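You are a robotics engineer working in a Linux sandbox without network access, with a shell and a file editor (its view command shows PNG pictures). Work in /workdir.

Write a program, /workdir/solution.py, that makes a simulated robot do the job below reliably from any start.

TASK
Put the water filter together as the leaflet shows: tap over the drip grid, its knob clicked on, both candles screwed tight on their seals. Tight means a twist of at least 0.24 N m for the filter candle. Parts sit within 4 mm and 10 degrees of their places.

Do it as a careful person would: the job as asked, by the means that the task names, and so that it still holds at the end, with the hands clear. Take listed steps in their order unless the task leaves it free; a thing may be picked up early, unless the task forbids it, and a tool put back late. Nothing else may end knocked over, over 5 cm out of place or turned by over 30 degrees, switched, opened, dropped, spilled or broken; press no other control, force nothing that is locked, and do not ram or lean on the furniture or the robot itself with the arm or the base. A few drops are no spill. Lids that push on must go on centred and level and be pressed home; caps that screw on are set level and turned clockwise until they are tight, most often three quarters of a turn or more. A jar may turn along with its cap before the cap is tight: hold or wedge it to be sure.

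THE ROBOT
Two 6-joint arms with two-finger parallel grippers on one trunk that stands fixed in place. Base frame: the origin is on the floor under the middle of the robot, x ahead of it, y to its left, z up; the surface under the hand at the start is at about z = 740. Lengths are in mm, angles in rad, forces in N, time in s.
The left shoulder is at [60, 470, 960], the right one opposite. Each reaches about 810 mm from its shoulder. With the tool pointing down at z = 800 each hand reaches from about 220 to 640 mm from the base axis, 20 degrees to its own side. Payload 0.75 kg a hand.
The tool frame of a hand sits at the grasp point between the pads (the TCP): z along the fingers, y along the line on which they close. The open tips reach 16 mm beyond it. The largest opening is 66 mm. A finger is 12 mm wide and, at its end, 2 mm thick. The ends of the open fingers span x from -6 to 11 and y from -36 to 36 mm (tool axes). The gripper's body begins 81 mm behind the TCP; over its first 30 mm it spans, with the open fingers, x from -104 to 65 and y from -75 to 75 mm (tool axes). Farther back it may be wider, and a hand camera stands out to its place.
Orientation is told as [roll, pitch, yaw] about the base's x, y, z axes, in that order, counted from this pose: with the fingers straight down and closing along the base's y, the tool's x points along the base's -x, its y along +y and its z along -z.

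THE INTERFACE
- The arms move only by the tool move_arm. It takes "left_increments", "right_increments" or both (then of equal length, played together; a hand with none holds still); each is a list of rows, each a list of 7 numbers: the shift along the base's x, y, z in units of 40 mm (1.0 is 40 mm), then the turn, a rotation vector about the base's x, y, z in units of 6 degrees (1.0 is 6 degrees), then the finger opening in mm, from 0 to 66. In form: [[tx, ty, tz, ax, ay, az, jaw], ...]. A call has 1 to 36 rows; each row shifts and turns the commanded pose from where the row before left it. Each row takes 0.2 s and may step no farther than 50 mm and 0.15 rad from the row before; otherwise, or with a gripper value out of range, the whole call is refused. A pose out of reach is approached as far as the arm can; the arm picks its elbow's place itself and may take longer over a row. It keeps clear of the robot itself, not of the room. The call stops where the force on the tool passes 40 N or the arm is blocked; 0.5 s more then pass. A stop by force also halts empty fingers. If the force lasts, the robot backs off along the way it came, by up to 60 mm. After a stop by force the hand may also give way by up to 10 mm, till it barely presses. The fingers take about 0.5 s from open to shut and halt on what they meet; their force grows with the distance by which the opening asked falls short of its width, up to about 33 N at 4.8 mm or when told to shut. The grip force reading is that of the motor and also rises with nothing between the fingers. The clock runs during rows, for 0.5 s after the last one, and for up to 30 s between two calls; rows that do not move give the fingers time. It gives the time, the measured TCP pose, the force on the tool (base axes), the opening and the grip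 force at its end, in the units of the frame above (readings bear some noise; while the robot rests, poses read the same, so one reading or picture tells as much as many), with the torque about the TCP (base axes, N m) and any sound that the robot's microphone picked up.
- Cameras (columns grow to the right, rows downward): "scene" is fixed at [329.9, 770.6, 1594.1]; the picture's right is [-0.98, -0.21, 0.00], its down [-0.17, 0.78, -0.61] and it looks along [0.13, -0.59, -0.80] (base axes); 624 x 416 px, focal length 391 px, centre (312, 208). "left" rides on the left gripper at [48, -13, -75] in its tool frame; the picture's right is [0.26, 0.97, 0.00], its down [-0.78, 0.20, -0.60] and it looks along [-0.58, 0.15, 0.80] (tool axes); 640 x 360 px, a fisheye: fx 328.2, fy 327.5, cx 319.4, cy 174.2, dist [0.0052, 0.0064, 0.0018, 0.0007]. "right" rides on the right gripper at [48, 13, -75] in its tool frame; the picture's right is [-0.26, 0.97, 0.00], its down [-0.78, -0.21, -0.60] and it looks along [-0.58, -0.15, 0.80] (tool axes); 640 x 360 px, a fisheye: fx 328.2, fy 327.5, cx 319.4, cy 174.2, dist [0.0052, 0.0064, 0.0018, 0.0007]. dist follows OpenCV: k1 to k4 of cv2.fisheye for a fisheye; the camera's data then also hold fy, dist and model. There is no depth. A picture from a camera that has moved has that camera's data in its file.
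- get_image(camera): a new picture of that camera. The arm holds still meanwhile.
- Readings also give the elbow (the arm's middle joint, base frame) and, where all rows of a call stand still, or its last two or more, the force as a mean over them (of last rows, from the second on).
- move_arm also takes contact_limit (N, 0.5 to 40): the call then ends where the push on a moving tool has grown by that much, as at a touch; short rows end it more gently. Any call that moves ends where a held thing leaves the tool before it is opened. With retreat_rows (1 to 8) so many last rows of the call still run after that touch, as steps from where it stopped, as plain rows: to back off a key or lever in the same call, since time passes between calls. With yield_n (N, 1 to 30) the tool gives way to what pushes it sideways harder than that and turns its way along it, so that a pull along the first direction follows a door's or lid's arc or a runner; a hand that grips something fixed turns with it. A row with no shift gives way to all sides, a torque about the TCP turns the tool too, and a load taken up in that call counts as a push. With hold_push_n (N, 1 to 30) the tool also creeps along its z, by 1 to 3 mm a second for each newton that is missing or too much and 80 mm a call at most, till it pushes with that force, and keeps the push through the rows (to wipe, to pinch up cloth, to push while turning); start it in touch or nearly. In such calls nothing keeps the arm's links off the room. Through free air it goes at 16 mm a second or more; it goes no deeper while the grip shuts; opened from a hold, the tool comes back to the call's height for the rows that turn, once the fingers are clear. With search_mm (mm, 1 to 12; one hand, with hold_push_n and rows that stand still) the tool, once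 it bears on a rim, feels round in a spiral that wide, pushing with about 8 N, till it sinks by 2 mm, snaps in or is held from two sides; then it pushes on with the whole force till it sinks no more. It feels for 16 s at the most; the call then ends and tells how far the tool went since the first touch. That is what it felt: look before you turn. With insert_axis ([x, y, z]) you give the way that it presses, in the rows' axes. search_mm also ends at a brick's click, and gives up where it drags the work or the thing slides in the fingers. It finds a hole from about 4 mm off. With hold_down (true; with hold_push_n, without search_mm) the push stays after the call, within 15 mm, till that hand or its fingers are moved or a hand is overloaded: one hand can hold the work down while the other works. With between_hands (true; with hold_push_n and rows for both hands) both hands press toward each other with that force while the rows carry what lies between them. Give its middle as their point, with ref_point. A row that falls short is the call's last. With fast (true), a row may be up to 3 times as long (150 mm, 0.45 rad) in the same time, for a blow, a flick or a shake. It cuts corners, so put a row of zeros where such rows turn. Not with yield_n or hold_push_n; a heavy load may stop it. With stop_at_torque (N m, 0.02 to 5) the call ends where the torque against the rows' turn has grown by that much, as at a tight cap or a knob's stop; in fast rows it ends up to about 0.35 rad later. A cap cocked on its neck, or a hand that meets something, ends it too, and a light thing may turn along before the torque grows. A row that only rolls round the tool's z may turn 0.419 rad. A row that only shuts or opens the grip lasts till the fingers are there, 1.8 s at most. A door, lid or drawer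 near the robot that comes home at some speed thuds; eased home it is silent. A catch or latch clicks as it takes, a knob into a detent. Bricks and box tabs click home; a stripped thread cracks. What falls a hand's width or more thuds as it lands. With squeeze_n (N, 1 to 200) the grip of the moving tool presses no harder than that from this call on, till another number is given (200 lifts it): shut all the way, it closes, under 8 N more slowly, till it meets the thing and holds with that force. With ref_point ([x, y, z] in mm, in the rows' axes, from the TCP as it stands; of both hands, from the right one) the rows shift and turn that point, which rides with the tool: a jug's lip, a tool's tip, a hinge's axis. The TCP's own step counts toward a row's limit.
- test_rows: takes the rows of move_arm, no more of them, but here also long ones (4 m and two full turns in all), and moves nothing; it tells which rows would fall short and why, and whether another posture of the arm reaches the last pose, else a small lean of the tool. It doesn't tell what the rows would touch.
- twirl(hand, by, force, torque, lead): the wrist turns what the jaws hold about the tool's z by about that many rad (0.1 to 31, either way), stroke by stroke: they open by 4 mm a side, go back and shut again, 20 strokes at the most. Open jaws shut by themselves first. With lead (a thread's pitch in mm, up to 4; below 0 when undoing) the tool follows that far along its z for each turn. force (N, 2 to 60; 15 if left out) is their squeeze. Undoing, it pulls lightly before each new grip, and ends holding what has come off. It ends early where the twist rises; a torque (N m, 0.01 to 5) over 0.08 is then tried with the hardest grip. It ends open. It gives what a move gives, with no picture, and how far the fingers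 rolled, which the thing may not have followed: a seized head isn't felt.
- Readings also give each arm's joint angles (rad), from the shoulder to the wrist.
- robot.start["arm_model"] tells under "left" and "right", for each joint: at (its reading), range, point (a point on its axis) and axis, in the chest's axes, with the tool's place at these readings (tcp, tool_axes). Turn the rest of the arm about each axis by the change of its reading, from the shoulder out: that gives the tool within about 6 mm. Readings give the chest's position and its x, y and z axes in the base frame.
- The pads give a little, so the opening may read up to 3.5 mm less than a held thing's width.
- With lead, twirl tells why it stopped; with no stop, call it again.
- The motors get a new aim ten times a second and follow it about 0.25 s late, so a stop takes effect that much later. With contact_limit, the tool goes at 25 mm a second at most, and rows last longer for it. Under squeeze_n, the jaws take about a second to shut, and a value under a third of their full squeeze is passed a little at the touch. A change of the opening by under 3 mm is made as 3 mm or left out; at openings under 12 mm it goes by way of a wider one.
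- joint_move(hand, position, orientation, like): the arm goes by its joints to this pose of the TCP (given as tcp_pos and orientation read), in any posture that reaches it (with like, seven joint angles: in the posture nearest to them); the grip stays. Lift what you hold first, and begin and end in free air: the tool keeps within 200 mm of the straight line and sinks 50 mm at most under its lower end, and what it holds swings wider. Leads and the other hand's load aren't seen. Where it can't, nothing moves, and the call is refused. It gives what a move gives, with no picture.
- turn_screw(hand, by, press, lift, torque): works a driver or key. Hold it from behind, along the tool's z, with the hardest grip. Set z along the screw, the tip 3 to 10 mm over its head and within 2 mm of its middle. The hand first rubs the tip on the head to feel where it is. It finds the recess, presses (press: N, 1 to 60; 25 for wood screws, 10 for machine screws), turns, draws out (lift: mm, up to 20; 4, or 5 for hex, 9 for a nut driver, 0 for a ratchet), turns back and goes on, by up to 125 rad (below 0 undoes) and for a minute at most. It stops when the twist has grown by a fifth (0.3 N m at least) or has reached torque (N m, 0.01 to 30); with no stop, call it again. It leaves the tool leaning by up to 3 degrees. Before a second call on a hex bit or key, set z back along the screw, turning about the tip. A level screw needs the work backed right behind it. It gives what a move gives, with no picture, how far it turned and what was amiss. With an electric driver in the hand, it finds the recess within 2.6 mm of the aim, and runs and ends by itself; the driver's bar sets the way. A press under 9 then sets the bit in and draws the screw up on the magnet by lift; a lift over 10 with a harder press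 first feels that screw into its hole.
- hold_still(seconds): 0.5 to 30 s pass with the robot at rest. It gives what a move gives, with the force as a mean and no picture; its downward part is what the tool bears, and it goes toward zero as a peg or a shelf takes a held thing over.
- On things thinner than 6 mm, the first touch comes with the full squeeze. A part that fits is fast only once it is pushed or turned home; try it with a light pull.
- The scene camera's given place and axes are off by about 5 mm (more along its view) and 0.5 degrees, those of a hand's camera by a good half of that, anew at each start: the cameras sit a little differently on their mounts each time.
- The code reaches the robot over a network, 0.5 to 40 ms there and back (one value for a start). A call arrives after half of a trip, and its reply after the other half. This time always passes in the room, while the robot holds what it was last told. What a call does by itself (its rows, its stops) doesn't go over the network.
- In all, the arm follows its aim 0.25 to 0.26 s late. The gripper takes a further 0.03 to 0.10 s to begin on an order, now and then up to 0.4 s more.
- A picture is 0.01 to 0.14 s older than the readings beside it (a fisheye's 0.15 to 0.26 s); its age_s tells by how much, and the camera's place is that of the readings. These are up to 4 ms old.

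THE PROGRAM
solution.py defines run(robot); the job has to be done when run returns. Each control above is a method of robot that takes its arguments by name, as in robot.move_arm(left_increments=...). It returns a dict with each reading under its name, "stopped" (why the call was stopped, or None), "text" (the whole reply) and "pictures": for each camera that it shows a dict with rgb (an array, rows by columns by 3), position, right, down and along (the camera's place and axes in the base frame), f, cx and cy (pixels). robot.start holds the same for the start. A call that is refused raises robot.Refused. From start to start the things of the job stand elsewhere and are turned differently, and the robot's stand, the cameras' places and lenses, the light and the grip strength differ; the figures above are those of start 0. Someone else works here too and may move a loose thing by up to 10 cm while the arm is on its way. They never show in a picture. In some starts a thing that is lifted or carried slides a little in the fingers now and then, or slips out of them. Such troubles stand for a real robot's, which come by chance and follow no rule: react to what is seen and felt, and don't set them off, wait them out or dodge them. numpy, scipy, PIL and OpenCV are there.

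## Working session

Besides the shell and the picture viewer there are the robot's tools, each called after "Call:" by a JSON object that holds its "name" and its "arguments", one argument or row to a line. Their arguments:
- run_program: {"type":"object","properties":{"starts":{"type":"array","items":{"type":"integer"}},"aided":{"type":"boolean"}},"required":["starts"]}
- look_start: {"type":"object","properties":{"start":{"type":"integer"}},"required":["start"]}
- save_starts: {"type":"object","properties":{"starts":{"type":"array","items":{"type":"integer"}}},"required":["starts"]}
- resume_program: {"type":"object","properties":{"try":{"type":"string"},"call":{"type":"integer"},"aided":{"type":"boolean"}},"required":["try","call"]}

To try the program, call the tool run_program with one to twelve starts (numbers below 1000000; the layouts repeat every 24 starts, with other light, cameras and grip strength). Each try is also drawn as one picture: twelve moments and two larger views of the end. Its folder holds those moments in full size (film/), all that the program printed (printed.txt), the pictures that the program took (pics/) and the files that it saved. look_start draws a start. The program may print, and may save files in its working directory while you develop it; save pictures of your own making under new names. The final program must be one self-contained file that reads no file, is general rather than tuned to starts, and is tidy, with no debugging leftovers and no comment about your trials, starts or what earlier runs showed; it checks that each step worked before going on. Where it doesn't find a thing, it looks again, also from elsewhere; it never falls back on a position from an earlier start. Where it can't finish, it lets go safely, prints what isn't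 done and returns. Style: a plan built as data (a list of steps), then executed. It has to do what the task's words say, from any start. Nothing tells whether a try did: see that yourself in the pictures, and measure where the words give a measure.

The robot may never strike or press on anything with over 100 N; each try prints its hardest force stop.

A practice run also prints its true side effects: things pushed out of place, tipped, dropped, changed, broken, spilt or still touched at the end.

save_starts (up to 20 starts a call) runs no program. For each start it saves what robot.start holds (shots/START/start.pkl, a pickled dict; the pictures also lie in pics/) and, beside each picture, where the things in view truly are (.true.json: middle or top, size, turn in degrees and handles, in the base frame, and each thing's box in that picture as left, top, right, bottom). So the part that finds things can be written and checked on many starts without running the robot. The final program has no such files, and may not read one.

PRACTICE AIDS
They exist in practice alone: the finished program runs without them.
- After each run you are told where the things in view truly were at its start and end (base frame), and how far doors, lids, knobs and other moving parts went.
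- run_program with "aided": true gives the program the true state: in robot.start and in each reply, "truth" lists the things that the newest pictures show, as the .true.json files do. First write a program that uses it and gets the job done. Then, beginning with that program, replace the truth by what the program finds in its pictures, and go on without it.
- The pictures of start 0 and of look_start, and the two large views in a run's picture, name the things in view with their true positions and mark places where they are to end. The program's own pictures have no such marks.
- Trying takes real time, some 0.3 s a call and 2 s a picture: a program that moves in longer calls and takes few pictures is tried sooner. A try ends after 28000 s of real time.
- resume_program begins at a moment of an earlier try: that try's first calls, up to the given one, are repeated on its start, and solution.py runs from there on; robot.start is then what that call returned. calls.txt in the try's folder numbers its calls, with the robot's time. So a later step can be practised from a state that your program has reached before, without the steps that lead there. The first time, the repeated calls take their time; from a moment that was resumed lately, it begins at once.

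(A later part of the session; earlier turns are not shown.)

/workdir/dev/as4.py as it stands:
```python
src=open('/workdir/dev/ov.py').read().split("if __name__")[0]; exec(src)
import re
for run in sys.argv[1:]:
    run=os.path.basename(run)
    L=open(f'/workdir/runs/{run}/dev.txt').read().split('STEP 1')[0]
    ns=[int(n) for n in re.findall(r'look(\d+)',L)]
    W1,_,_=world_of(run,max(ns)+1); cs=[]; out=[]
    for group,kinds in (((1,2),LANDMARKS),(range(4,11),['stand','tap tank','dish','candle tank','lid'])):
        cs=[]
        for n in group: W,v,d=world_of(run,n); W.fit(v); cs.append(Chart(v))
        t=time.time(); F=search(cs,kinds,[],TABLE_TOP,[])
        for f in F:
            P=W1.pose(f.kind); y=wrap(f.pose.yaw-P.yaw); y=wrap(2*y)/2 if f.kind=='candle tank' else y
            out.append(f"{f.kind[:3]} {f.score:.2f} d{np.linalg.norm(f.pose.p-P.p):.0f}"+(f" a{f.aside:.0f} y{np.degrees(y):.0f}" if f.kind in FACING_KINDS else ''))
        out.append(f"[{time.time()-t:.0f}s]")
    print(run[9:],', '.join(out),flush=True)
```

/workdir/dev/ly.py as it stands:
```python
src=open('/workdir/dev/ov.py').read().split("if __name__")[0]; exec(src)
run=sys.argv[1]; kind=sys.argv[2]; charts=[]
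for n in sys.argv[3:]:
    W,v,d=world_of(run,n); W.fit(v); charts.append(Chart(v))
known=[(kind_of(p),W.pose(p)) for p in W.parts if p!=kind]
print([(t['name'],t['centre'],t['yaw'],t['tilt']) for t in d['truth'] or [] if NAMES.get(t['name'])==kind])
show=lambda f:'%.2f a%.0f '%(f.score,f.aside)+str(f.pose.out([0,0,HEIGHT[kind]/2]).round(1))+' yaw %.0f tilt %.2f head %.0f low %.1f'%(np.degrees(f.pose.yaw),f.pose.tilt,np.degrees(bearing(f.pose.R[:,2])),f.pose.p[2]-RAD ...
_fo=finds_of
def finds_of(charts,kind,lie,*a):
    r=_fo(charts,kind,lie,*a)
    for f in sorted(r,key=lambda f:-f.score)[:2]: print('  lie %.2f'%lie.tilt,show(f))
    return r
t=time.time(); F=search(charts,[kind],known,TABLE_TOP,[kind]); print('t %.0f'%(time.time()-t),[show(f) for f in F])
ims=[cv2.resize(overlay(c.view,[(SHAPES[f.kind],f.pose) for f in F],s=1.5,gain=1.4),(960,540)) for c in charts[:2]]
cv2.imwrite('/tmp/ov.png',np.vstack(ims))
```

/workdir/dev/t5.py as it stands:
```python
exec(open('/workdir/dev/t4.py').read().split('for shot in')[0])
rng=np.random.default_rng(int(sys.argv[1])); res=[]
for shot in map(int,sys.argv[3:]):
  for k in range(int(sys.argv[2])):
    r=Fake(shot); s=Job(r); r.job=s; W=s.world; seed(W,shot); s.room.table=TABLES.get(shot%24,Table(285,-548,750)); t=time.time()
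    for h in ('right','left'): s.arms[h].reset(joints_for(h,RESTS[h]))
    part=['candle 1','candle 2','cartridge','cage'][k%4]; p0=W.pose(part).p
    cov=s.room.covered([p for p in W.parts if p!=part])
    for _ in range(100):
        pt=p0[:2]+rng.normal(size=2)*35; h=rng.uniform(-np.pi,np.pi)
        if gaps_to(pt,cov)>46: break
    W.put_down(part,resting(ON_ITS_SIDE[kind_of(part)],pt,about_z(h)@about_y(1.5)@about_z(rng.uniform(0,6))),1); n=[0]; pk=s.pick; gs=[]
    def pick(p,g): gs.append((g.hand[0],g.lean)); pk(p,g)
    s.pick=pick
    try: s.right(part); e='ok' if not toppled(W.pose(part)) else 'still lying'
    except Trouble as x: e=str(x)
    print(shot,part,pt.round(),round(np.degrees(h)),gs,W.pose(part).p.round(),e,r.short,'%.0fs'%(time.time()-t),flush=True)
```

View /tmp/ov.png

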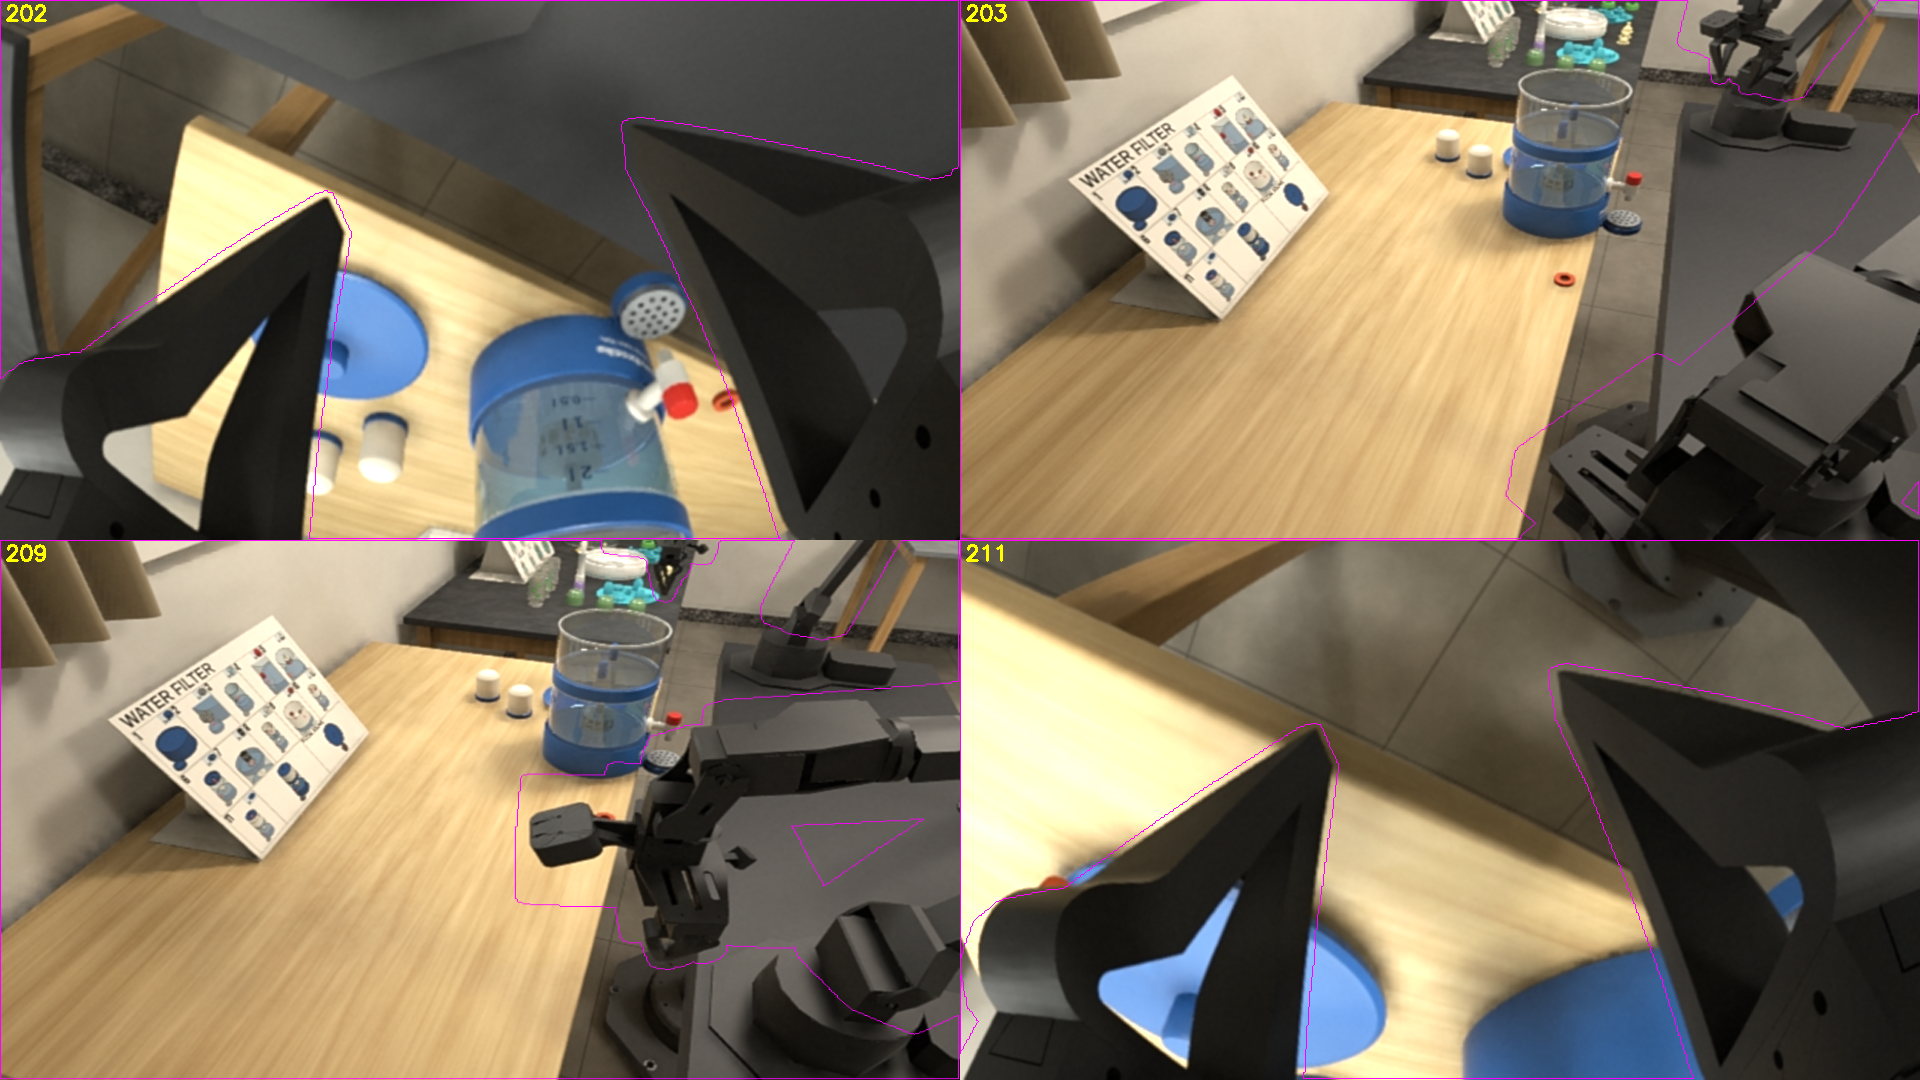

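```bash
cd /workdir; cat src/g_room.py; grep -n "def put_down" -A14 src/e_world.py; grep -n "def put(" -A22 src/e_world.py; grep -n "def forget" -A10 src/e_world.py
```

```text
# ---------------------------------------------------------------- room on the table

# on: the part that takes it. at: its foot in that part's frame. entry: how far above its seat the two first meet.
# drop: how far above its seat it is let go. push: with which it is seated (N). stir: the radius of the circles in
# which it feels its way in. lean: the most that the fingers may lean there. yaws: the ways it may face, counted from
# the tray (None: any). rest: how far above its seat it stays until it is screwed down.
Seat = namedtuple("Seat", "on at entry drop push stir lean yaws rest", defaults=(None, 0.0))
SEATS = {
    "grid": Seat("stand", (TAP, 0, 5.8), 9, 3, 0.0, 0, 0.4),
    "tap tank": Seat("stand", (0, 0, 61.8), 10, 0, 2.0, 3.0, 0.7, (0,)),
    "knob": Seat("tap tank", (TAP, 0, 48.0), 10, 0, 1.5, 2.5, 0.4),
    "cage": Seat("tap tank", (0, 0, 11.8), 22, 1, 0.0, 0, 0.3),
    "dish": Seat("tap tank", (0, 0, 110.0), 8, 0, 2.0, 4.0, 0.7),
    "cartridge": Seat("dish", (0, 0, -28.0), 44, 9, 0.5, 1.8, 0.7),
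    "candle tank": Seat("dish", (0, 0, 23.5), 8, 0, 2.0, 4.0, 0.6, (-np.pi / 2, np.pi / 2)),
    "seal 1": Seat("candle tank", (STUD, 0, 11.7), 30, 14, 0.0, 0, 0.2),
    "seal 2": Seat("candle tank", (-STUD, 0, 11.7), 30, 14, 0.0, 0, 0.2),
    "candle 1": Seat("candle tank", (STUD, 0, 21.0), 21, 9.2, 3.0, 0, 0.2, rest=9.2),
    "candle 2": Seat("candle tank", (-STUD, 0, 21.0), 21, 9.2, 3.0, 0, 0.2, rest=9.2),
    "lid": Seat("candle tank", (0, 0, 85.2), 10, 0, 2.0, 4.0, 0.4),
}
FLOORS = {"stand": 59.0, "tap tank": 4.0, "dish": 12.3, "candle tank": 11.0}
BUILDER = "right"
BUILDING_REACH = 462.0
FARTHEST_PLACE = 690.0
HANDY = 6.0


class Room:
    """Plans where things must stand so that the stand can be drawn within reach of both hands and built upon."""

    def __init__(self, world, space):
        self.world, self.space, self.table = world, space, None
        self.fitted, self.drawn, self.came_from = [], False, {}

    def loose(self):
        return [part for part in SEATS if part not in self.fitted]

    def vessels(self):
        """The stand and the vessels that are stacked on it, from the bottom up."""
        return [part for part in FLOORS if part == "stand" or part in self.fitted]

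    def stack_on(self, base):
        """A part with all that has been fitted on it."""
        return [base] + [p for part in self.fitted if SEATS[part].on == base for p in self.stack_on(part)]

    def work_spot(self):
        """Where the stand is well on the table, and the top of the finished filter is within the builder's reach."""
        stand, shoulder = self.world.pose("stand"), shoulder_of(BUILDER)
        x = np.clip(self.table.front + 88, 375, 420)
        y = shoulder[1] - SIDES[BUILDER] * np.sqrt(BUILDING_REACH ** 2 - (x - shoulder[0]) ** 2)
        return stand if self.drawn else Pose([x, y, TABLE], stand.R)

    def next_pull(self):
        """A pinch at the leading point of the stand's lip, and how far towards the work spot that hand can draw it."""
        stand = self.world.pose("stand")
        way = self.work_spot().p - stand.p
        grasps = [Grasp(hand, bearing(way), side, lean) for hand, side, lean in product(SIDES, (-1, 1), LEANS)]
        for share in (1.0, 0.85, 0.7, 0.5, 0.3):
            ends = [end.up(z) for end in (stand, stand.moved(share * way)) for z in (0, 30)]
            cost, grasp = min((max(effort(g.hand, tool_on("stand", end, g)) for end in ends) + 4 * g.lean ** 2, g)
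                              for g in grasps)
            if cost < HANDY - 1.5:
                return grasp, ends[-1].p
        raise Trouble("the stand is out of reach")

    def lane(self):
        """The discs that the stand and its tray will pass over, with their margins."""
        ways = [self.work_spot()] if self.drawn else line(self.world.pose("stand"), self.work_spot(), 25)
        return [(middle, radius + (15 if radius > 50 else 25)) for pose in ways for middle, radius in discs("stand", pose)]

    def places_when(self, part):
        """Where everything will be once it is this part's turn, and its seat then."""
        places = {p: self.world.pose(p) for p in self.world.parts}
        if part != "grid":
            places["stand"] = self.work_spot()
        for name, seat in SEATS.items():
            pose = Pose(places[seat.on].out(seat.at), places["stand"].R @ about_z((seat.yaws or [0])[0]))
            if name == part:
                return places, pose
            if name not in self.fitted or not self.drawn:
                places[name] = pose

    def way_to_seat(self, part, source, moving=()):
        places, target = self.places_when(part)
        places = {p: pose for p, pose in places.items() if p not in moving or list(SEATS).index(p) < list(SEATS).index(part)}
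        seat = SEATS[part]
        turns = seat.yaws and [wrap(places["stand"].yaw + yaw - source.yaw) for yaw in seat.yaws]
        return self.space.best_move(part, source, target.up(seat.drop), turns, places, seat.entry - seat.drop + 8, seat.lean)

    def in_lane(self, part):
        lane = self.lane()
        return any(gaps_to(middle, lane) < radius for middle, radius in discs(part, self.world.pose(part)))

    def misplaced(self):
        """The loose parts that are in the stand's way, or out of reach for their step; the large ones first."""
        parts = [p for p in self.loose() if self.in_lane(p)]
        parts += [p for p in self.loose() if p not in parts and self.way_to_seat(p, self.world.pose(p), parts).cost > HANDY]
        return sorted(parts, key=lambda p: (p == "lid") - 2 * (RADIUS[kind_of(p)] > 50) - RADIUS[kind_of(p)] / 100)

    def free_points(self, part, taken, least):
        """Points on the table where the part has room, and how much."""
        radius = EXTENT[kind_of(part)]
        edge = 22 + 0.8 * radius
        x, y = np.meshgrid(np.arange(self.table.front + edge, FARTHEST_PLACE, 15),
                           np.arange(self.table.right + edge, self.table.left - edge, 15))
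        points = np.column_stack([x.ravel(), y.ravel()])
        room = gaps_to(points, taken) - radius
        return points[room > least], room[room > least]

    def covered(self, parts):
        return [disc for p in parts for disc in discs(p, self.world.pose(p))]

    def place_for(self, part, moving, reserved, handy):
        """A place out of the stand's way; if handy, one from which the part can be fitted.

        It also tells whether one of the parts that are moving is still there.
        """
        world, source = self.world, self.world.pose(part)
        others = [p for p in world.parts if p != part]
        taken = self.covered([p for p in others if p not in moving]) + reserved + [(m, r - 15) for m, r in self.lane()]
        points, room = self.free_points(part, taken, 20)
        users = [other_than(BUILDER) if part in ("tap tank", "dish", "knob") else BUILDER] if handy else SIDES
        reach = np.min([np.linalg.norm(points - shoulder_of(h)[:2], axis=1) for h in users], 0) - PINCHES[kind_of(part)].radius
        beside = np.linalg.norm(points - self.work_spot().p[:2], axis=1)
        blocked = gaps_to(points, self.covered(others)) - EXTENT[kind_of(part)] < 20
        cost = (np.maximum(reach - (560 if RADIUS[kind_of(part)] < 50 else 590), 0) / 25 + np.maximum(300 - reach, 0) / 40
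                + np.maximum(205 - beside, 0) / 15 + np.maximum(45 - room, 0) / 12 + blocked
                + np.linalg.norm(points - source.p[:2], axis=1) / 150)
        for _ in range(12 if len(points) else 0):
            i = cost.argmin()
            place = Pose([*points[i], TABLE], source.R)
            if cost[i] < np.inf and (not handy or self.way_to_seat(part, place, moving).cost < HANDY - 1):
                return place, blocked[i]
            cost[np.linalg.norm(points - points[i], axis=1) < 35] = np.inf
        return None, True

    def move_to(self, part, place):
        """The move that takes a part to a place, or else to where the other hand can take it over."""
        source = self.world.pose(part)
        move = lambda a, b: self.space.best_move(part, a, b, [0] if part in ("tap tank", "candle tank") else None)
        direct = move(source, place)
        if direct.cost < HANDY:
            return direct
        points, room = self.free_points(part, self.covered([p for p in self.world.parts if p != part]), 15)
        reach = np.max([np.linalg.norm(points - shoulder_of(h)[:2], axis=1) for h in SIDES], axis=0)
        for i in np.argsort(reach + 2 * np.maximum(35 - room, 0))[:40:4]:
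            first = move(source, Pose([*points[i], TABLE]))
            if first.cost < HANDY and move(first.target, place).cost < HANDY:
                return first
        return direct

    def next_move(self, parts):
        """The first of these parts that can be shifted now, and its move; at the least, one out of the stand's way."""
        for handy, group in ((True, parts), (False, [p for p in parts if self.in_lane(p)])):
            reserved = []
            for k, part in enumerate(group):
                place, blocked = self.place_for(part, group[k + 1:], reserved, handy)
                move = NO_MOVE if blocked else self.move_to(part, place)
                if move.grasp:
                    return part, move
                reserved += discs(part, place) if place else []
        return None, NO_MOVE

    def spare_place(self, part):
        """The nearest free place on the table at which a held part can be set down.

        A part that is held crosswise is laid on its side, turned so that it can be righted from there.
        """
        world, hand, source = self.world, self.world.holder[part], self.world.pose(part)
        lie = ON_ITS_SIDE[kind_of(part)] if world.value[part].R[2, 2] > -0.4 else UPRIGHT
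        standing = [p for p in world.parts if not world.holder[p]]
        points = self.free_points(part, self.covered(standing), 20 + lie.bulk / 2)[0]
        points = points[np.argsort(np.linalg.norm(points - self.came_from.get(part, source.p)[:2], axis=1))]
        for point, angle in product(points[::2], sorted(np.linspace(-3, 3, 11), key=abs)):
            place = resting(lie, point, about_z(angle) @ source.R)
            tool = place @ world.value[part].inv()
            if (max(effort(hand, tool), effort(hand, tool.up(30))) < HANDY - 2
                    and self.space.cramp(hand, part, tool, loose_for(kind_of(part)), None) < 2
                    and (lie == UPRIGHT or self.space.grasp_of_toppled(part, place, RIGHTING_SLANTS[:1]))):
                return place
        raise Trouble(f"there is no place for the {part}")
183:    def put_down(self, part, pose, doubt, floor=0.0):
184-        """The part now rests below this pose, on the table or on a floor so far above it."""
185-        lie = ON_ITS_SIDE.get(kind_of(part), UPRIGHT) if toppled(pose) else UPRIGHT
186-        unevenness = 2.0 if floor else 0.8 if lie.tilt else 0.2
187-        self.put(part, resting(lie, pose.out(lie.bulk * UP), pose.R, floor),
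188-                 spread(doubt, unevenness, unevenness ** 2 / 100, doubt / 70))
189-
190-    def forget(self, parts):
191-        self.holder = {part: hand for part, hand in self.holder.items() if part not in parts}
192-
193-    def hold(self, part, hand, pose_in_tool):
194-        self.holder[part] = hand
195-        self.set(part, pose_in_tool, np.zeros((6, 6)))
196-
197-    def loosen(self, name, noise):
174:    def put(self, part, pose, noise, on=None):
175-        """The part now stands at this pose; on names the part or tool from which its place and tilt were reckoned."""
176-        source = None
177-        if on is not None:
178-            base, G = self.frame(on)
179-            source = np.diag([1, 1, 1, 1, 1, 0]) @ carried(pose.p - base.p) @ G
180-        self.holder[part] = None
181-        self.set(part, pose, noise, source)
182-
183-    def put_down(self, part, pose, doubt, floor=0.0):
184-        """The part now rests below this pose, on the table or on a floor so far above it."""
185-        lie = ON_ITS_SIDE.get(kind_of(part), UPRIGHT) if toppled(pose) else UPRIGHT
186-        unevenness = 2.0 if floor else 0.8 if lie.tilt else 0.2
187-        self.put(part, resting(lie, pose.out(lie.bulk * UP), pose.R, floor),
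188-                 spread(doubt, unevenness, unevenness ** 2 / 100, doubt / 70))
189-
190-    def forget(self, parts):
191-        self.holder = {part: hand for part, hand in self.holder.items() if part not in parts}
192-
193-    def hold(self, part, hand, pose_in_tool):
194-        self.holder[part] = hand
195-        self.set(part, pose_in_tool, np.zeros((6, 6)))
196-
190:    def forget(self, parts):
191-        self.holder = {part: hand for part, hand in self.holder.items() if part not in parts}
192-
193-    def hold(self, part, hand, pose_in_tool):
194-        self.holder[part] = hand
195-        self.set(part, pose_in_tool, np.zeros((6, 6)))
196-
197-    def loosen(self, name, noise):
198-        """Adds doubt to a pose; a held part turns about the point between the pads."""
199-        M = carried(self.value[name].p) if self.holder.get(name) else np.eye(6)
200-        self.cov[self.index[name], self.index[name]] += M @ noise @ M.T
```

```bash
cd /workdir; grep -n "PRINT\|stopped\|STOP" runs/041_start3001/dev.txt | cut -c1-200 | head; n=$(grep -n "grid does not go in" runs/041_start3001/dev.txt | head -1 | cut -d: -f1); sed -n "$((n-38)),$((n+32))p" runs/041_start3001/dev.txt | cut -c1-230
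```

```text
81: 481 #60 PRINT Trouble in 'lay the drip grid in the tray': the grid does not go in
176: 698 #143 PRINT Trouble in 'draw the stand within reach of both hands': the cage is not where it was
654:1770 #536 PRINT The candle 1 is tight, at a twist of 0.51 N m.
736:1966 #611 PRINT The candle 2 is tight, at a twist of 0.45 N m.
 438 #38   mv l 1 [502 101 785] err [-0.8  0.4 -2.8] [ 1  5 -1 -1  1 -1] F [ 7 -7 -2] w 58.6  
 439 #39   mv l 1 [502 101 785] err [-0.9  0.4 -2.6] [ 0  4  2  1 -1 -2] F [ 17 -13  -4] w 58.6  
 439 #39 offered [ 1.2 10.6]
 439 #39 LOWER grid [[ 0.97 -0.26  0.  ]
 [ 0.26  0.97  0.  ]
 [ 0.    0.    1.  ]]
 441 #40   mv l 3 [502 101 774] err [0.1 0.1 5. ] [ 0 -9  0  1  8 -2] F [-13  11   7] w 58.6 push 
 441 #40 lowered [0.2 8. ]
 443 #41   mv l 4 [502 101 795] err [ 0.2 -0.3  1.7] [ 0 -4  3 -1 -3  2] F [ 13 -10  -2] w 58.6  
 445 #42   mv l 2 [502 101 801] err [-0.1  0.   1. ] [ 0 -3  2  1  0  0] F [ 4 -5 -1] w 58.6  
 447 #43   look17 left [ 0.  -0.2  0.8] [-1. -1. -0.] stand:265/0.55/a43 m0.5 e2.9,-1.2,0.1 y-0.2; grid*:176/0.76 m0.1 e1.9,1.0,-0.0 t0.3/1
 449 #44   mv l 4 [502 100 786] err [ 0.4 -0.1  1.9] [ 1 -2 -3 -3  5  0] F [ 1 -1 -1] w 58.6  
 451 #45   look18 left [ 0.2  0.3 -0.1] [ 0. -0.  0.] stand:215/0.55/a58 m0.1 e2.9,-1.2,0.1 y-0.3; grid*:175/0.79 m0.1 e1.7,0.8,-0.4 t0.1/1
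 453 #46   mv l 2 [502 100 783] err [ 0.  -0.9  1.4] [-1 -4  4  6 -5 -2] F [-7  6 -1] w 58.6  
 454 #47   mv l 1 [501 101 783] err [-0.1  0.7 -0.6] [ 0  3 -4 -1  7 -1] F [ 3 -3 -1] w 58.6  
 456 #48   mv l 1 [502 100 784] err [-0.2  0.4 -1. ] [ 0  1  2 -1 -2 -1] F [ 2 -1 -2] w 58.6  
 456 #48 offered [ 0.3 12. ]
 456 #48 LOWER grid [[ 0.97 -0.26  0.  ]
 [ 0.26  0.97  0.  ]
 [ 0.    0.    1.  ]]
 458 #49   mv l 3 [502 100 773] err [0.8 0.3 5.7] [  0 -11   1  -4   6  -2] F [-14  12   9] w 58.6 push 
 458 #49 lowered [0.9 8.7]
 460 #50   mv l 3 [503 101 795] err [ 0.2 -0.1 -1.4] [ 0  4 -2  0 -1  2] F [-3  3 -3] w 58.6  
 461 #51   mv l 2 [502 100 800] err [-0.3  1.  -1.2] [-1  1  1 -1  1  0] F [-5  5 -3] w 58.6  
 464 #52   look19 left [-0.  -0.1  0.3] [ 0. -0. -0.] stand:252/0.57/a47 m0.3 e3.2,-1.3,0.1 y-0.2; grid*:175/0.69 m0.3 e1.8,0.8,-0.1 t1.3/2
 466 #53   mv l 3 [502 100 786] err [ 1.3 -0.2  3.7] [-1 -4 -5 -1  6  1] F [-16  13  -1] w 58.6  
 471 #54   look20 left [ 0.   0.2 -0.2] [1. 0. 0.] stand:208/0.53/a54 m0.1 e3.3,-1.4,0.1 y-0.3; grid*:174/0.79 m0.0 e1.4,1.4,0.3 t0.4/1
 472 #55   mv l 2 [503 100 784] err [ 0.4 -1.2  1. ] [ 1 -2  0 -1 -4  2] F [-6  4 -2] w 58.6  
 473 #56   mv l 1 [503 100 784] err [ 0.1 -0.7  0.3] [ 1  0 -1  0 -1  2] F [11 -9 -1] w 58.6  
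 475 #57   mv l 1 [503 100 784] err [ 0.1 -0.6  0.4] [ 1  0 -1  0 -1  2] F [-6  4 -2] w 58.6  
 477 #58   mv l 1 [503 100 784] err [ 0.4 -0.8  0.6] [ 1  0 -2  0 -2  2] F [-7  6 -2] w 58.6  
 477 #58 offered [ 0.9 13.6]
 477 #58 LOWER grid [[ 0.97 -0.26  0.  ]
 [ 0.26  0.97  0.  ]
 [ 0.    0.    1.  ]]
 479 #59   mv l 3 [503 100 773] err [ 1.  -0.7  7.5] [  0 -11  -5  -2  11   0] F [-13  10  11] w 58.6 push 
 479 #59 lowered [ 1.  10.2]
 481 #60   mv l 3 [503  99 797] err [-0.5  0.6 -2. ] [ 0  2  3  1 -2  0] F [ 7 -6 -1] w 58.6  
 481 #60 PRINT Trouble in 'lay the drip grid in the tray': the grid does not go in
 481 #60 EMPTY_HANDS
 485 #62 SET_DOWN grid [380  75 740]
 490 #63   mv l 24 [382  76 783] err [-0.3  0.6 -0.2] [-1  0  1  4  2 -4] F [-3  4 -2] w 58.6  
 493 #64   mv l 4 [382  76 765] err [ 0.4 -0.6  0.7] [-1 -2  1  2 -3 -4] F [-4  6  7] w 58.6 push 
 495 #66   mv l 6 [382  75 811] err [-0.4  1.3 -1.2] [ 0 -1  6 -3 -3  5] F [-1  0 -1] w 66.0  
 498 #67   look21 left [ 0.1 -0.2  0.4] [ 1. -1. -2.] stand:141/0.70/a89 m0.3 e3.0,-1.3,0.1 y-0.4; seal 1:101/0.79 m0.5 e2.2,-0.1,0.1; grid:93/0.72 m0.5 e1.5,-0.3,-0.0
 504 #69   mv l 35 [ 205  690 1009] err [-0.1 -0.4  2.6] [  2 -10   1  -2  -1   1] F [3 4 6] w 66.0  
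 507 #71   look22 s [ 0.1  0.  -0. ] [-0.  0. -0.] stand:125/0.64/a24 m0.2 e2.8,-1.3,0.1 y-0.4
 507 #71 INSERT grid
 507 #71 PICK grid Grasp(hand='left', bearing=3.926990816987241, side=1, lean=0.13)
 514 #73   mv l 35 [381  75 798] err [-1.  -0.4 -1.3] [ 2  3 -1  0  1  5] F [-1  0 -2] w 66.0  
 516 #74   look23 left [-0.  -0.1 -0.1] [-0. -0. -0.] stand:82/0.72/a33 m0.1 e2.9,-1.3,0.1 y-0.3
 520 #75   look24 s [ 0.1  0.  -0.2] [-0.  0. -0.] stand:125/0.64/a26 m0.1 e2.8,-1.2,0.1 y-0.3
 521 #76   mv l 4 [381  76 778] err [1.  0.1 1.6] [-2 -2 -2  2  3 -1] F [ 0  1 -1] w 66.0  
 522 #77   mv l 3 [381  76 765] err [-0.2  0.9  0.8] [-2 -5  8  3 -5 -5] F [-4  4 -1] w 66.0  
 525 #79   mv l 4 [380  77 789] err [ 0.7 -0.3 -1.5] [ 0  5 -4 -1  0 -5] F [  9 -11  -2] w 58.3  
 528 #80   look25 left [-0.2  0.1 -0.3] [1. 1. 1.] grid*:144/0.72 m0.6 e2.0,0.4,-0.3; stand:48/0.78/a11 m0.0 e2.8,-1.3,0.1 y-0.4
 535 #81   mv l 24 [500 102 802] err [-0.  -0.5  3.3] [ 1 -6  0  0  3  0] F [-14  10  -2] w 58.3  
 538 #82   look26 left [ 0.4  0.2 -0.3] [-0. -0.  0.] stand:273/0.47 m0.2 e2.7,-1.2,0.1 y-0.3; grid*:169/0.76 m0.3 e2.1,0.4,-0.5
 539 #83   mv l 4 [500 102 787] err [-0.3 -0.5 -0.4] [ 1  2 -2 -1  2 -2] F [-2  2 -1] w 58.3  
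 542 #84   look27 left [-0.3 -0.2  0. ] [ 0.  1. -0.] stand:225/0.41 m0.1 e2.7,-1.3,0.1 y-0.4; grid*:168/0.77 m0.1 e1.1,0.7,0.5
 543 #85   mv l 1 [500 102 785] err [-0.7  0.9 -2.1] [-1  4  0  0  2 -1] F [-11  10  -2] w 58.3  
 544 #86   mv l 1 [500 102 785] err [ 0.4 -0.2 -1.9] [ 0  4  0  1 -5 -1] F [ 2 -1 -2] w 58.3  
 546 #87   mv l 1 [500 102 785] err [ 0.1  0.3 -1.3] [-1  2  0  1 -2 -2] F [-3  3 -3] w 58.3  
 547 #88   mv l 1 [500 102 785] err [-0.2 -0.1 -0.8] [ 0  3 -4  2  4 -6] F [-10   8  -3] w 58.3  
 547 #88 offered [ 0.6 12. ]
 547 #88 LOWER grid [[ 0.87 -0.5   0.  ]
 [ 0.5   0.87  0.  ]
 [ 0.    0.    1.  ]]
 549 #89   mv l 3 [500 102 775] err [ 0.4 -0.4  6.2] [  0 -11  -1   2   9  -7] F [-2  2  9] w 58.3 push 
 549 #89 lowered [0.6 9.2]
 551 #90   mv l 3 [501 101 797] err [-0.1  0.4 -3.1] [-1  5  0  1 -3  2] F [ 3 -3 -4] w 58.3  
```

```bash
cd /workdir; sed -n 113,140p runs/041_start3001/dev.txt | cut -c1-230; echo; for r in runs/0{24,25,30,31,32,37,41}_start*; do echo -n "$(basename $r):"; awk '/LOWER grid/{n++} END{printf "%d ", n}' $r/dev.txt; done; echo; grep -n "stop" runs/041_start3006/calls.txt | head; grep -n -i "stopped\|force" runs/041_start3006/dev.txt | cut -c1-250 | head
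```

```text
 551 #90   mv l 3 [501 101 797] err [-0.1  0.4 -3.1] [-1  5  0  1 -3  2] F [ 3 -3 -4] w 58.3  
 553 #91   mv l 2 [500 102 802] err [-0.2 -1.5  1.5] [ 1 -1 -4  3  2  0] F [ 5 -5 -1] w 58.3  
 556 #92   look28 left [-0.  -0.1  0.6] [-1. -0. -0.] stand:270/0.55/a48 m0.7 e3.3,-1.7,0.1 y-0.2; grid*:169/0.73 m0.1 e1.7,0.2,0.2 t0.4/1
 558 #93   mv l 4 [501 101 787] err [0.5 0.5 2.5] [-1 -5  2  0  2 -4] F [-4  3 -2] w 58.3  
 560 #94   look29 left [0.2 0.  0.1] [-1. -1.  0.] stand:225/0.52/a59 m0.1 e3.2,-1.7,0.1 y-0.3; grid*:168/0.79 m0.1 e1.2,0.5,0.7 t0.2/1
 562 #95   mv l 2 [501 101 784] err [-0.3  0.6  1.4] [-1 -2 -1  3  6 -1] F [-13  11  -2] w 58.3  
 563 #96   mv l 1 [501 101 784] err [ 0.6 -0.7  1.2] [ 1 -3  3 -1 -7 -1] F [ 8 -7  0] w 58.3  
 564 #97   mv l 1 [500 102 784] err [-0.5 -0.3  1.4] [ 1 -3  1  0  2 -2] F [ 7 -5  0] w 58.3  
 565 #98   mv l 1 [500 102 784] err [-0.  -0.  -0.7] [ 0  2 -1  1  1 -3] F [-6  5 -2] w 58.3  
 565 #98 offered [ 0.4 12.2]
 565 #98 LOWER grid [[ 0.87 -0.5   0.  ]
 [ 0.5   0.87  0.  ]
 [ 0.    0.    1.  ]]
 568 #99   mv l 3 [501 101 774] err [-0.3  1.2 -2.5] [-2  4  2  3 -1 -3] F [ 5 -4  6] w 58.3 push 
 568 #99 lowered [1.2 0.8]
 568 #99 LEAVE grid
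 571 #101   mv l 6 [502 104 818] err [-1.2  0.9 -3.7] [0 5 2 0 0 1] F [-11   9  -4] w 66.0  
 571 #101 STUDY grid left
 576 #102   look30 left [ 0.3 -0.5  0.7] [-3. -3. -1.] stand:368/0.48/a46 m2.0 e2.5,-0.7,0.2 y0.2; grid:111/0.78 m3.3 e1.1,1.2,0.6
 576 #102 FAULT grid 0.34 [1.5 0.6] tilt 0.006 yaw -138.3
 576 #102    TRUE filter stand [589.0, 81.0, 776.0] -102.0 0 [740.0, 812.0]
 576 #102    TRUE drip grid [498.0, 100.0, 755.0] 125.0 0 [746.0, 764.0]
 576 #102 === STATE 102 before step 2
 576 #102 STEP 2 draw the stand within reach of both hands clock 
 579 #103   look31 s [ 0.1  0.  -0.3] [-0.  0. -0.] stand:81/0.65/a15 m0.2 e2.5,-0.8,0.2 y0.2; grid:11/0.68 m0.3 e1.1,0.8,-0.0
 587 #105   mv l 35 [ 204  690 1009] err [0.7 0.7 2.3] [ -2  -5  -4   4  -2 -10] F [-1  1  0] w 66.0  
 587 #106 PICK candle tank Grasp(hand='right', bearing=2.8797932657906435, side=-1, lean=0.39)
 592 #107   mv r 25 [ 581 -130  877] err [0.6 0.4 1.4] [ 1  1 -6 -4  2 -1] F [18  8  2] w 20.9  

024_start10:1 024_start11:1 024_start12:1 024_start13:1 024_start14:1 024_start15:1 024_start16:1 024_start18:1 025_start113:1 025_start116:1 025_start117:2 025_start118:1 025_start119:1 025_start120:1 025_start121:2 025_start122:1 025_start123:1 025_start124:1 025_start127:1 025_start128:1 030_start200:1 030_start201:1 030_start202:1 030_start203:1 030_start204:1 030_start205:1 030_start206:1 030_start207:1 030_start208:1 030_start209:1 030_start210:1 030_start211:1 031_start206:1 031_start301:1 031_start302:1 031_start303:1 031_start304:2 031_start305:1 031_start306:1 031_start307:1 031_start308:1 031_start309:1 031_start310:1 031_start311:1 032_start312:1 032_start313:1 032_start314:2 032_start315:1 032_start316:1 032_start317:1 032_start318:1 032_start319:1 032_start320:1 032_start321:1 032_start322:1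 032_start323:1 037_start2020:1 037_start2021:1 037_start2022:1 037_start2023:1 037_start2024:1 037_start2025:1 037_start2026:1 037_start2027:1 037_start2028:1 037_start2029:2 037_start2030:1 037_start2031:1 041_start3000:1 041_start3001:5 041_start3002:1 041_start3003:1 041_start3004:1 041_start3005:2 041_start3006:1 041_start3007:1 041_start3008:1 041_start3009:1 041_start3010:1 041_start3011:1 
309:1074 #268    TEXT move_arm heard: snap | stopped in row 7 (left hand): the force on the tool passed its limit at 40 N (the readings are from after the stop); the commanded pose is now the measured one
310:1074 #268   mv l 1 [ 251 -135  875] err [ 0.5  3.3 -6.1] [-2  2 13  0 -2  5] F [-4 13 -2] w 24.4 push stopped in row 7 (left hand): the force on the tool passed its limit a
```

```bash
cd /workdir; cp -r src dev/src_bak9; cat dev/drop.py; grep -n "search\|adopt\|seek\|Find\|finds_of" dev/x3.py dev/as4.py dev/ly.py dev/t4.py dev/t5.py dev/harness.py | cut -c1-220
```

```text
def drop_test(s,part,on,offset,height):
    log('##### DROP',part,'on',on,offset,height); W=s.world
    try:
        src=W.pose(part); tgt=Pose([*(W.pose(on).p[:2]+offset),TABLE+height],src.R)
        m=s.space.best_move(part,src,tgt,[0] if 'tank' in part else None,lift=5)
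        if not m.grasp: log('no grasp'); return True
        h=m.grasp.hand; s.use(h); s.pick(part,m.grasp); s.travel(h,s.tool_for(part,m.target)); s.arms[h].load=np.zeros(6); s.arms[h].grip(40 if PINCHES[kind_of(part)].width<30 else 66)
        W.put_down(part,W.pose(part),10); s.doubted.add(part)
        s.empty_hands(); s.withdraw(); W.take('scene'); tr_dump(*SHAPES)
    except Trouble as e: log('setup trouble',e)
    s.missed=set()
    for k in range(4):
        try:
            if k: s.empty_hands(); s.withdraw()
            s.take_stock(); log('##### RECOVERED'); s.withdraw(); W.take('scene'); tr_dump(kind_of(part),kind_of(on)); save_state(s); return True
        except Trouble as e: log('##### TROUBLE',e)
    return False
dev/x3.py:2:_seek=Job.seek
dev/x3.py:3:def seek(s,parts,charts=()):
dev/x3.py:5:    return _seek(s,parts,charts)
dev/x3.py:6:Job.seek=seek
dev/as4.py:11:        t=time.time(); F=search(cs,kinds,[],TABLE_TOP,[])
dev/ly.py:8:_fo=finds_of
dev/ly.py:9:def finds_of(charts,kind,lie,*a):
dev/ly.py:13:t=time.time(); F=search(charts,[kind],known,TABLE_TOP,[kind]); print('t %.0f'%(time.time()-t),[show(f) for f in F])
dev/harness.py:81:_search=search
dev/harness.py:82:def search(charts,wanted,known,allowed,fallen):
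dev/harness.py:83:    t=time.time(); F=_search(charts,wanted,known,allowed,fallen); log('SEARCH',round(allowed.floor),len(charts),f'{time.time()-t:.0f}s',wanted if len(wanted)<5 else '','; '.join(f'{f.kind} {f.score:.2f}
```

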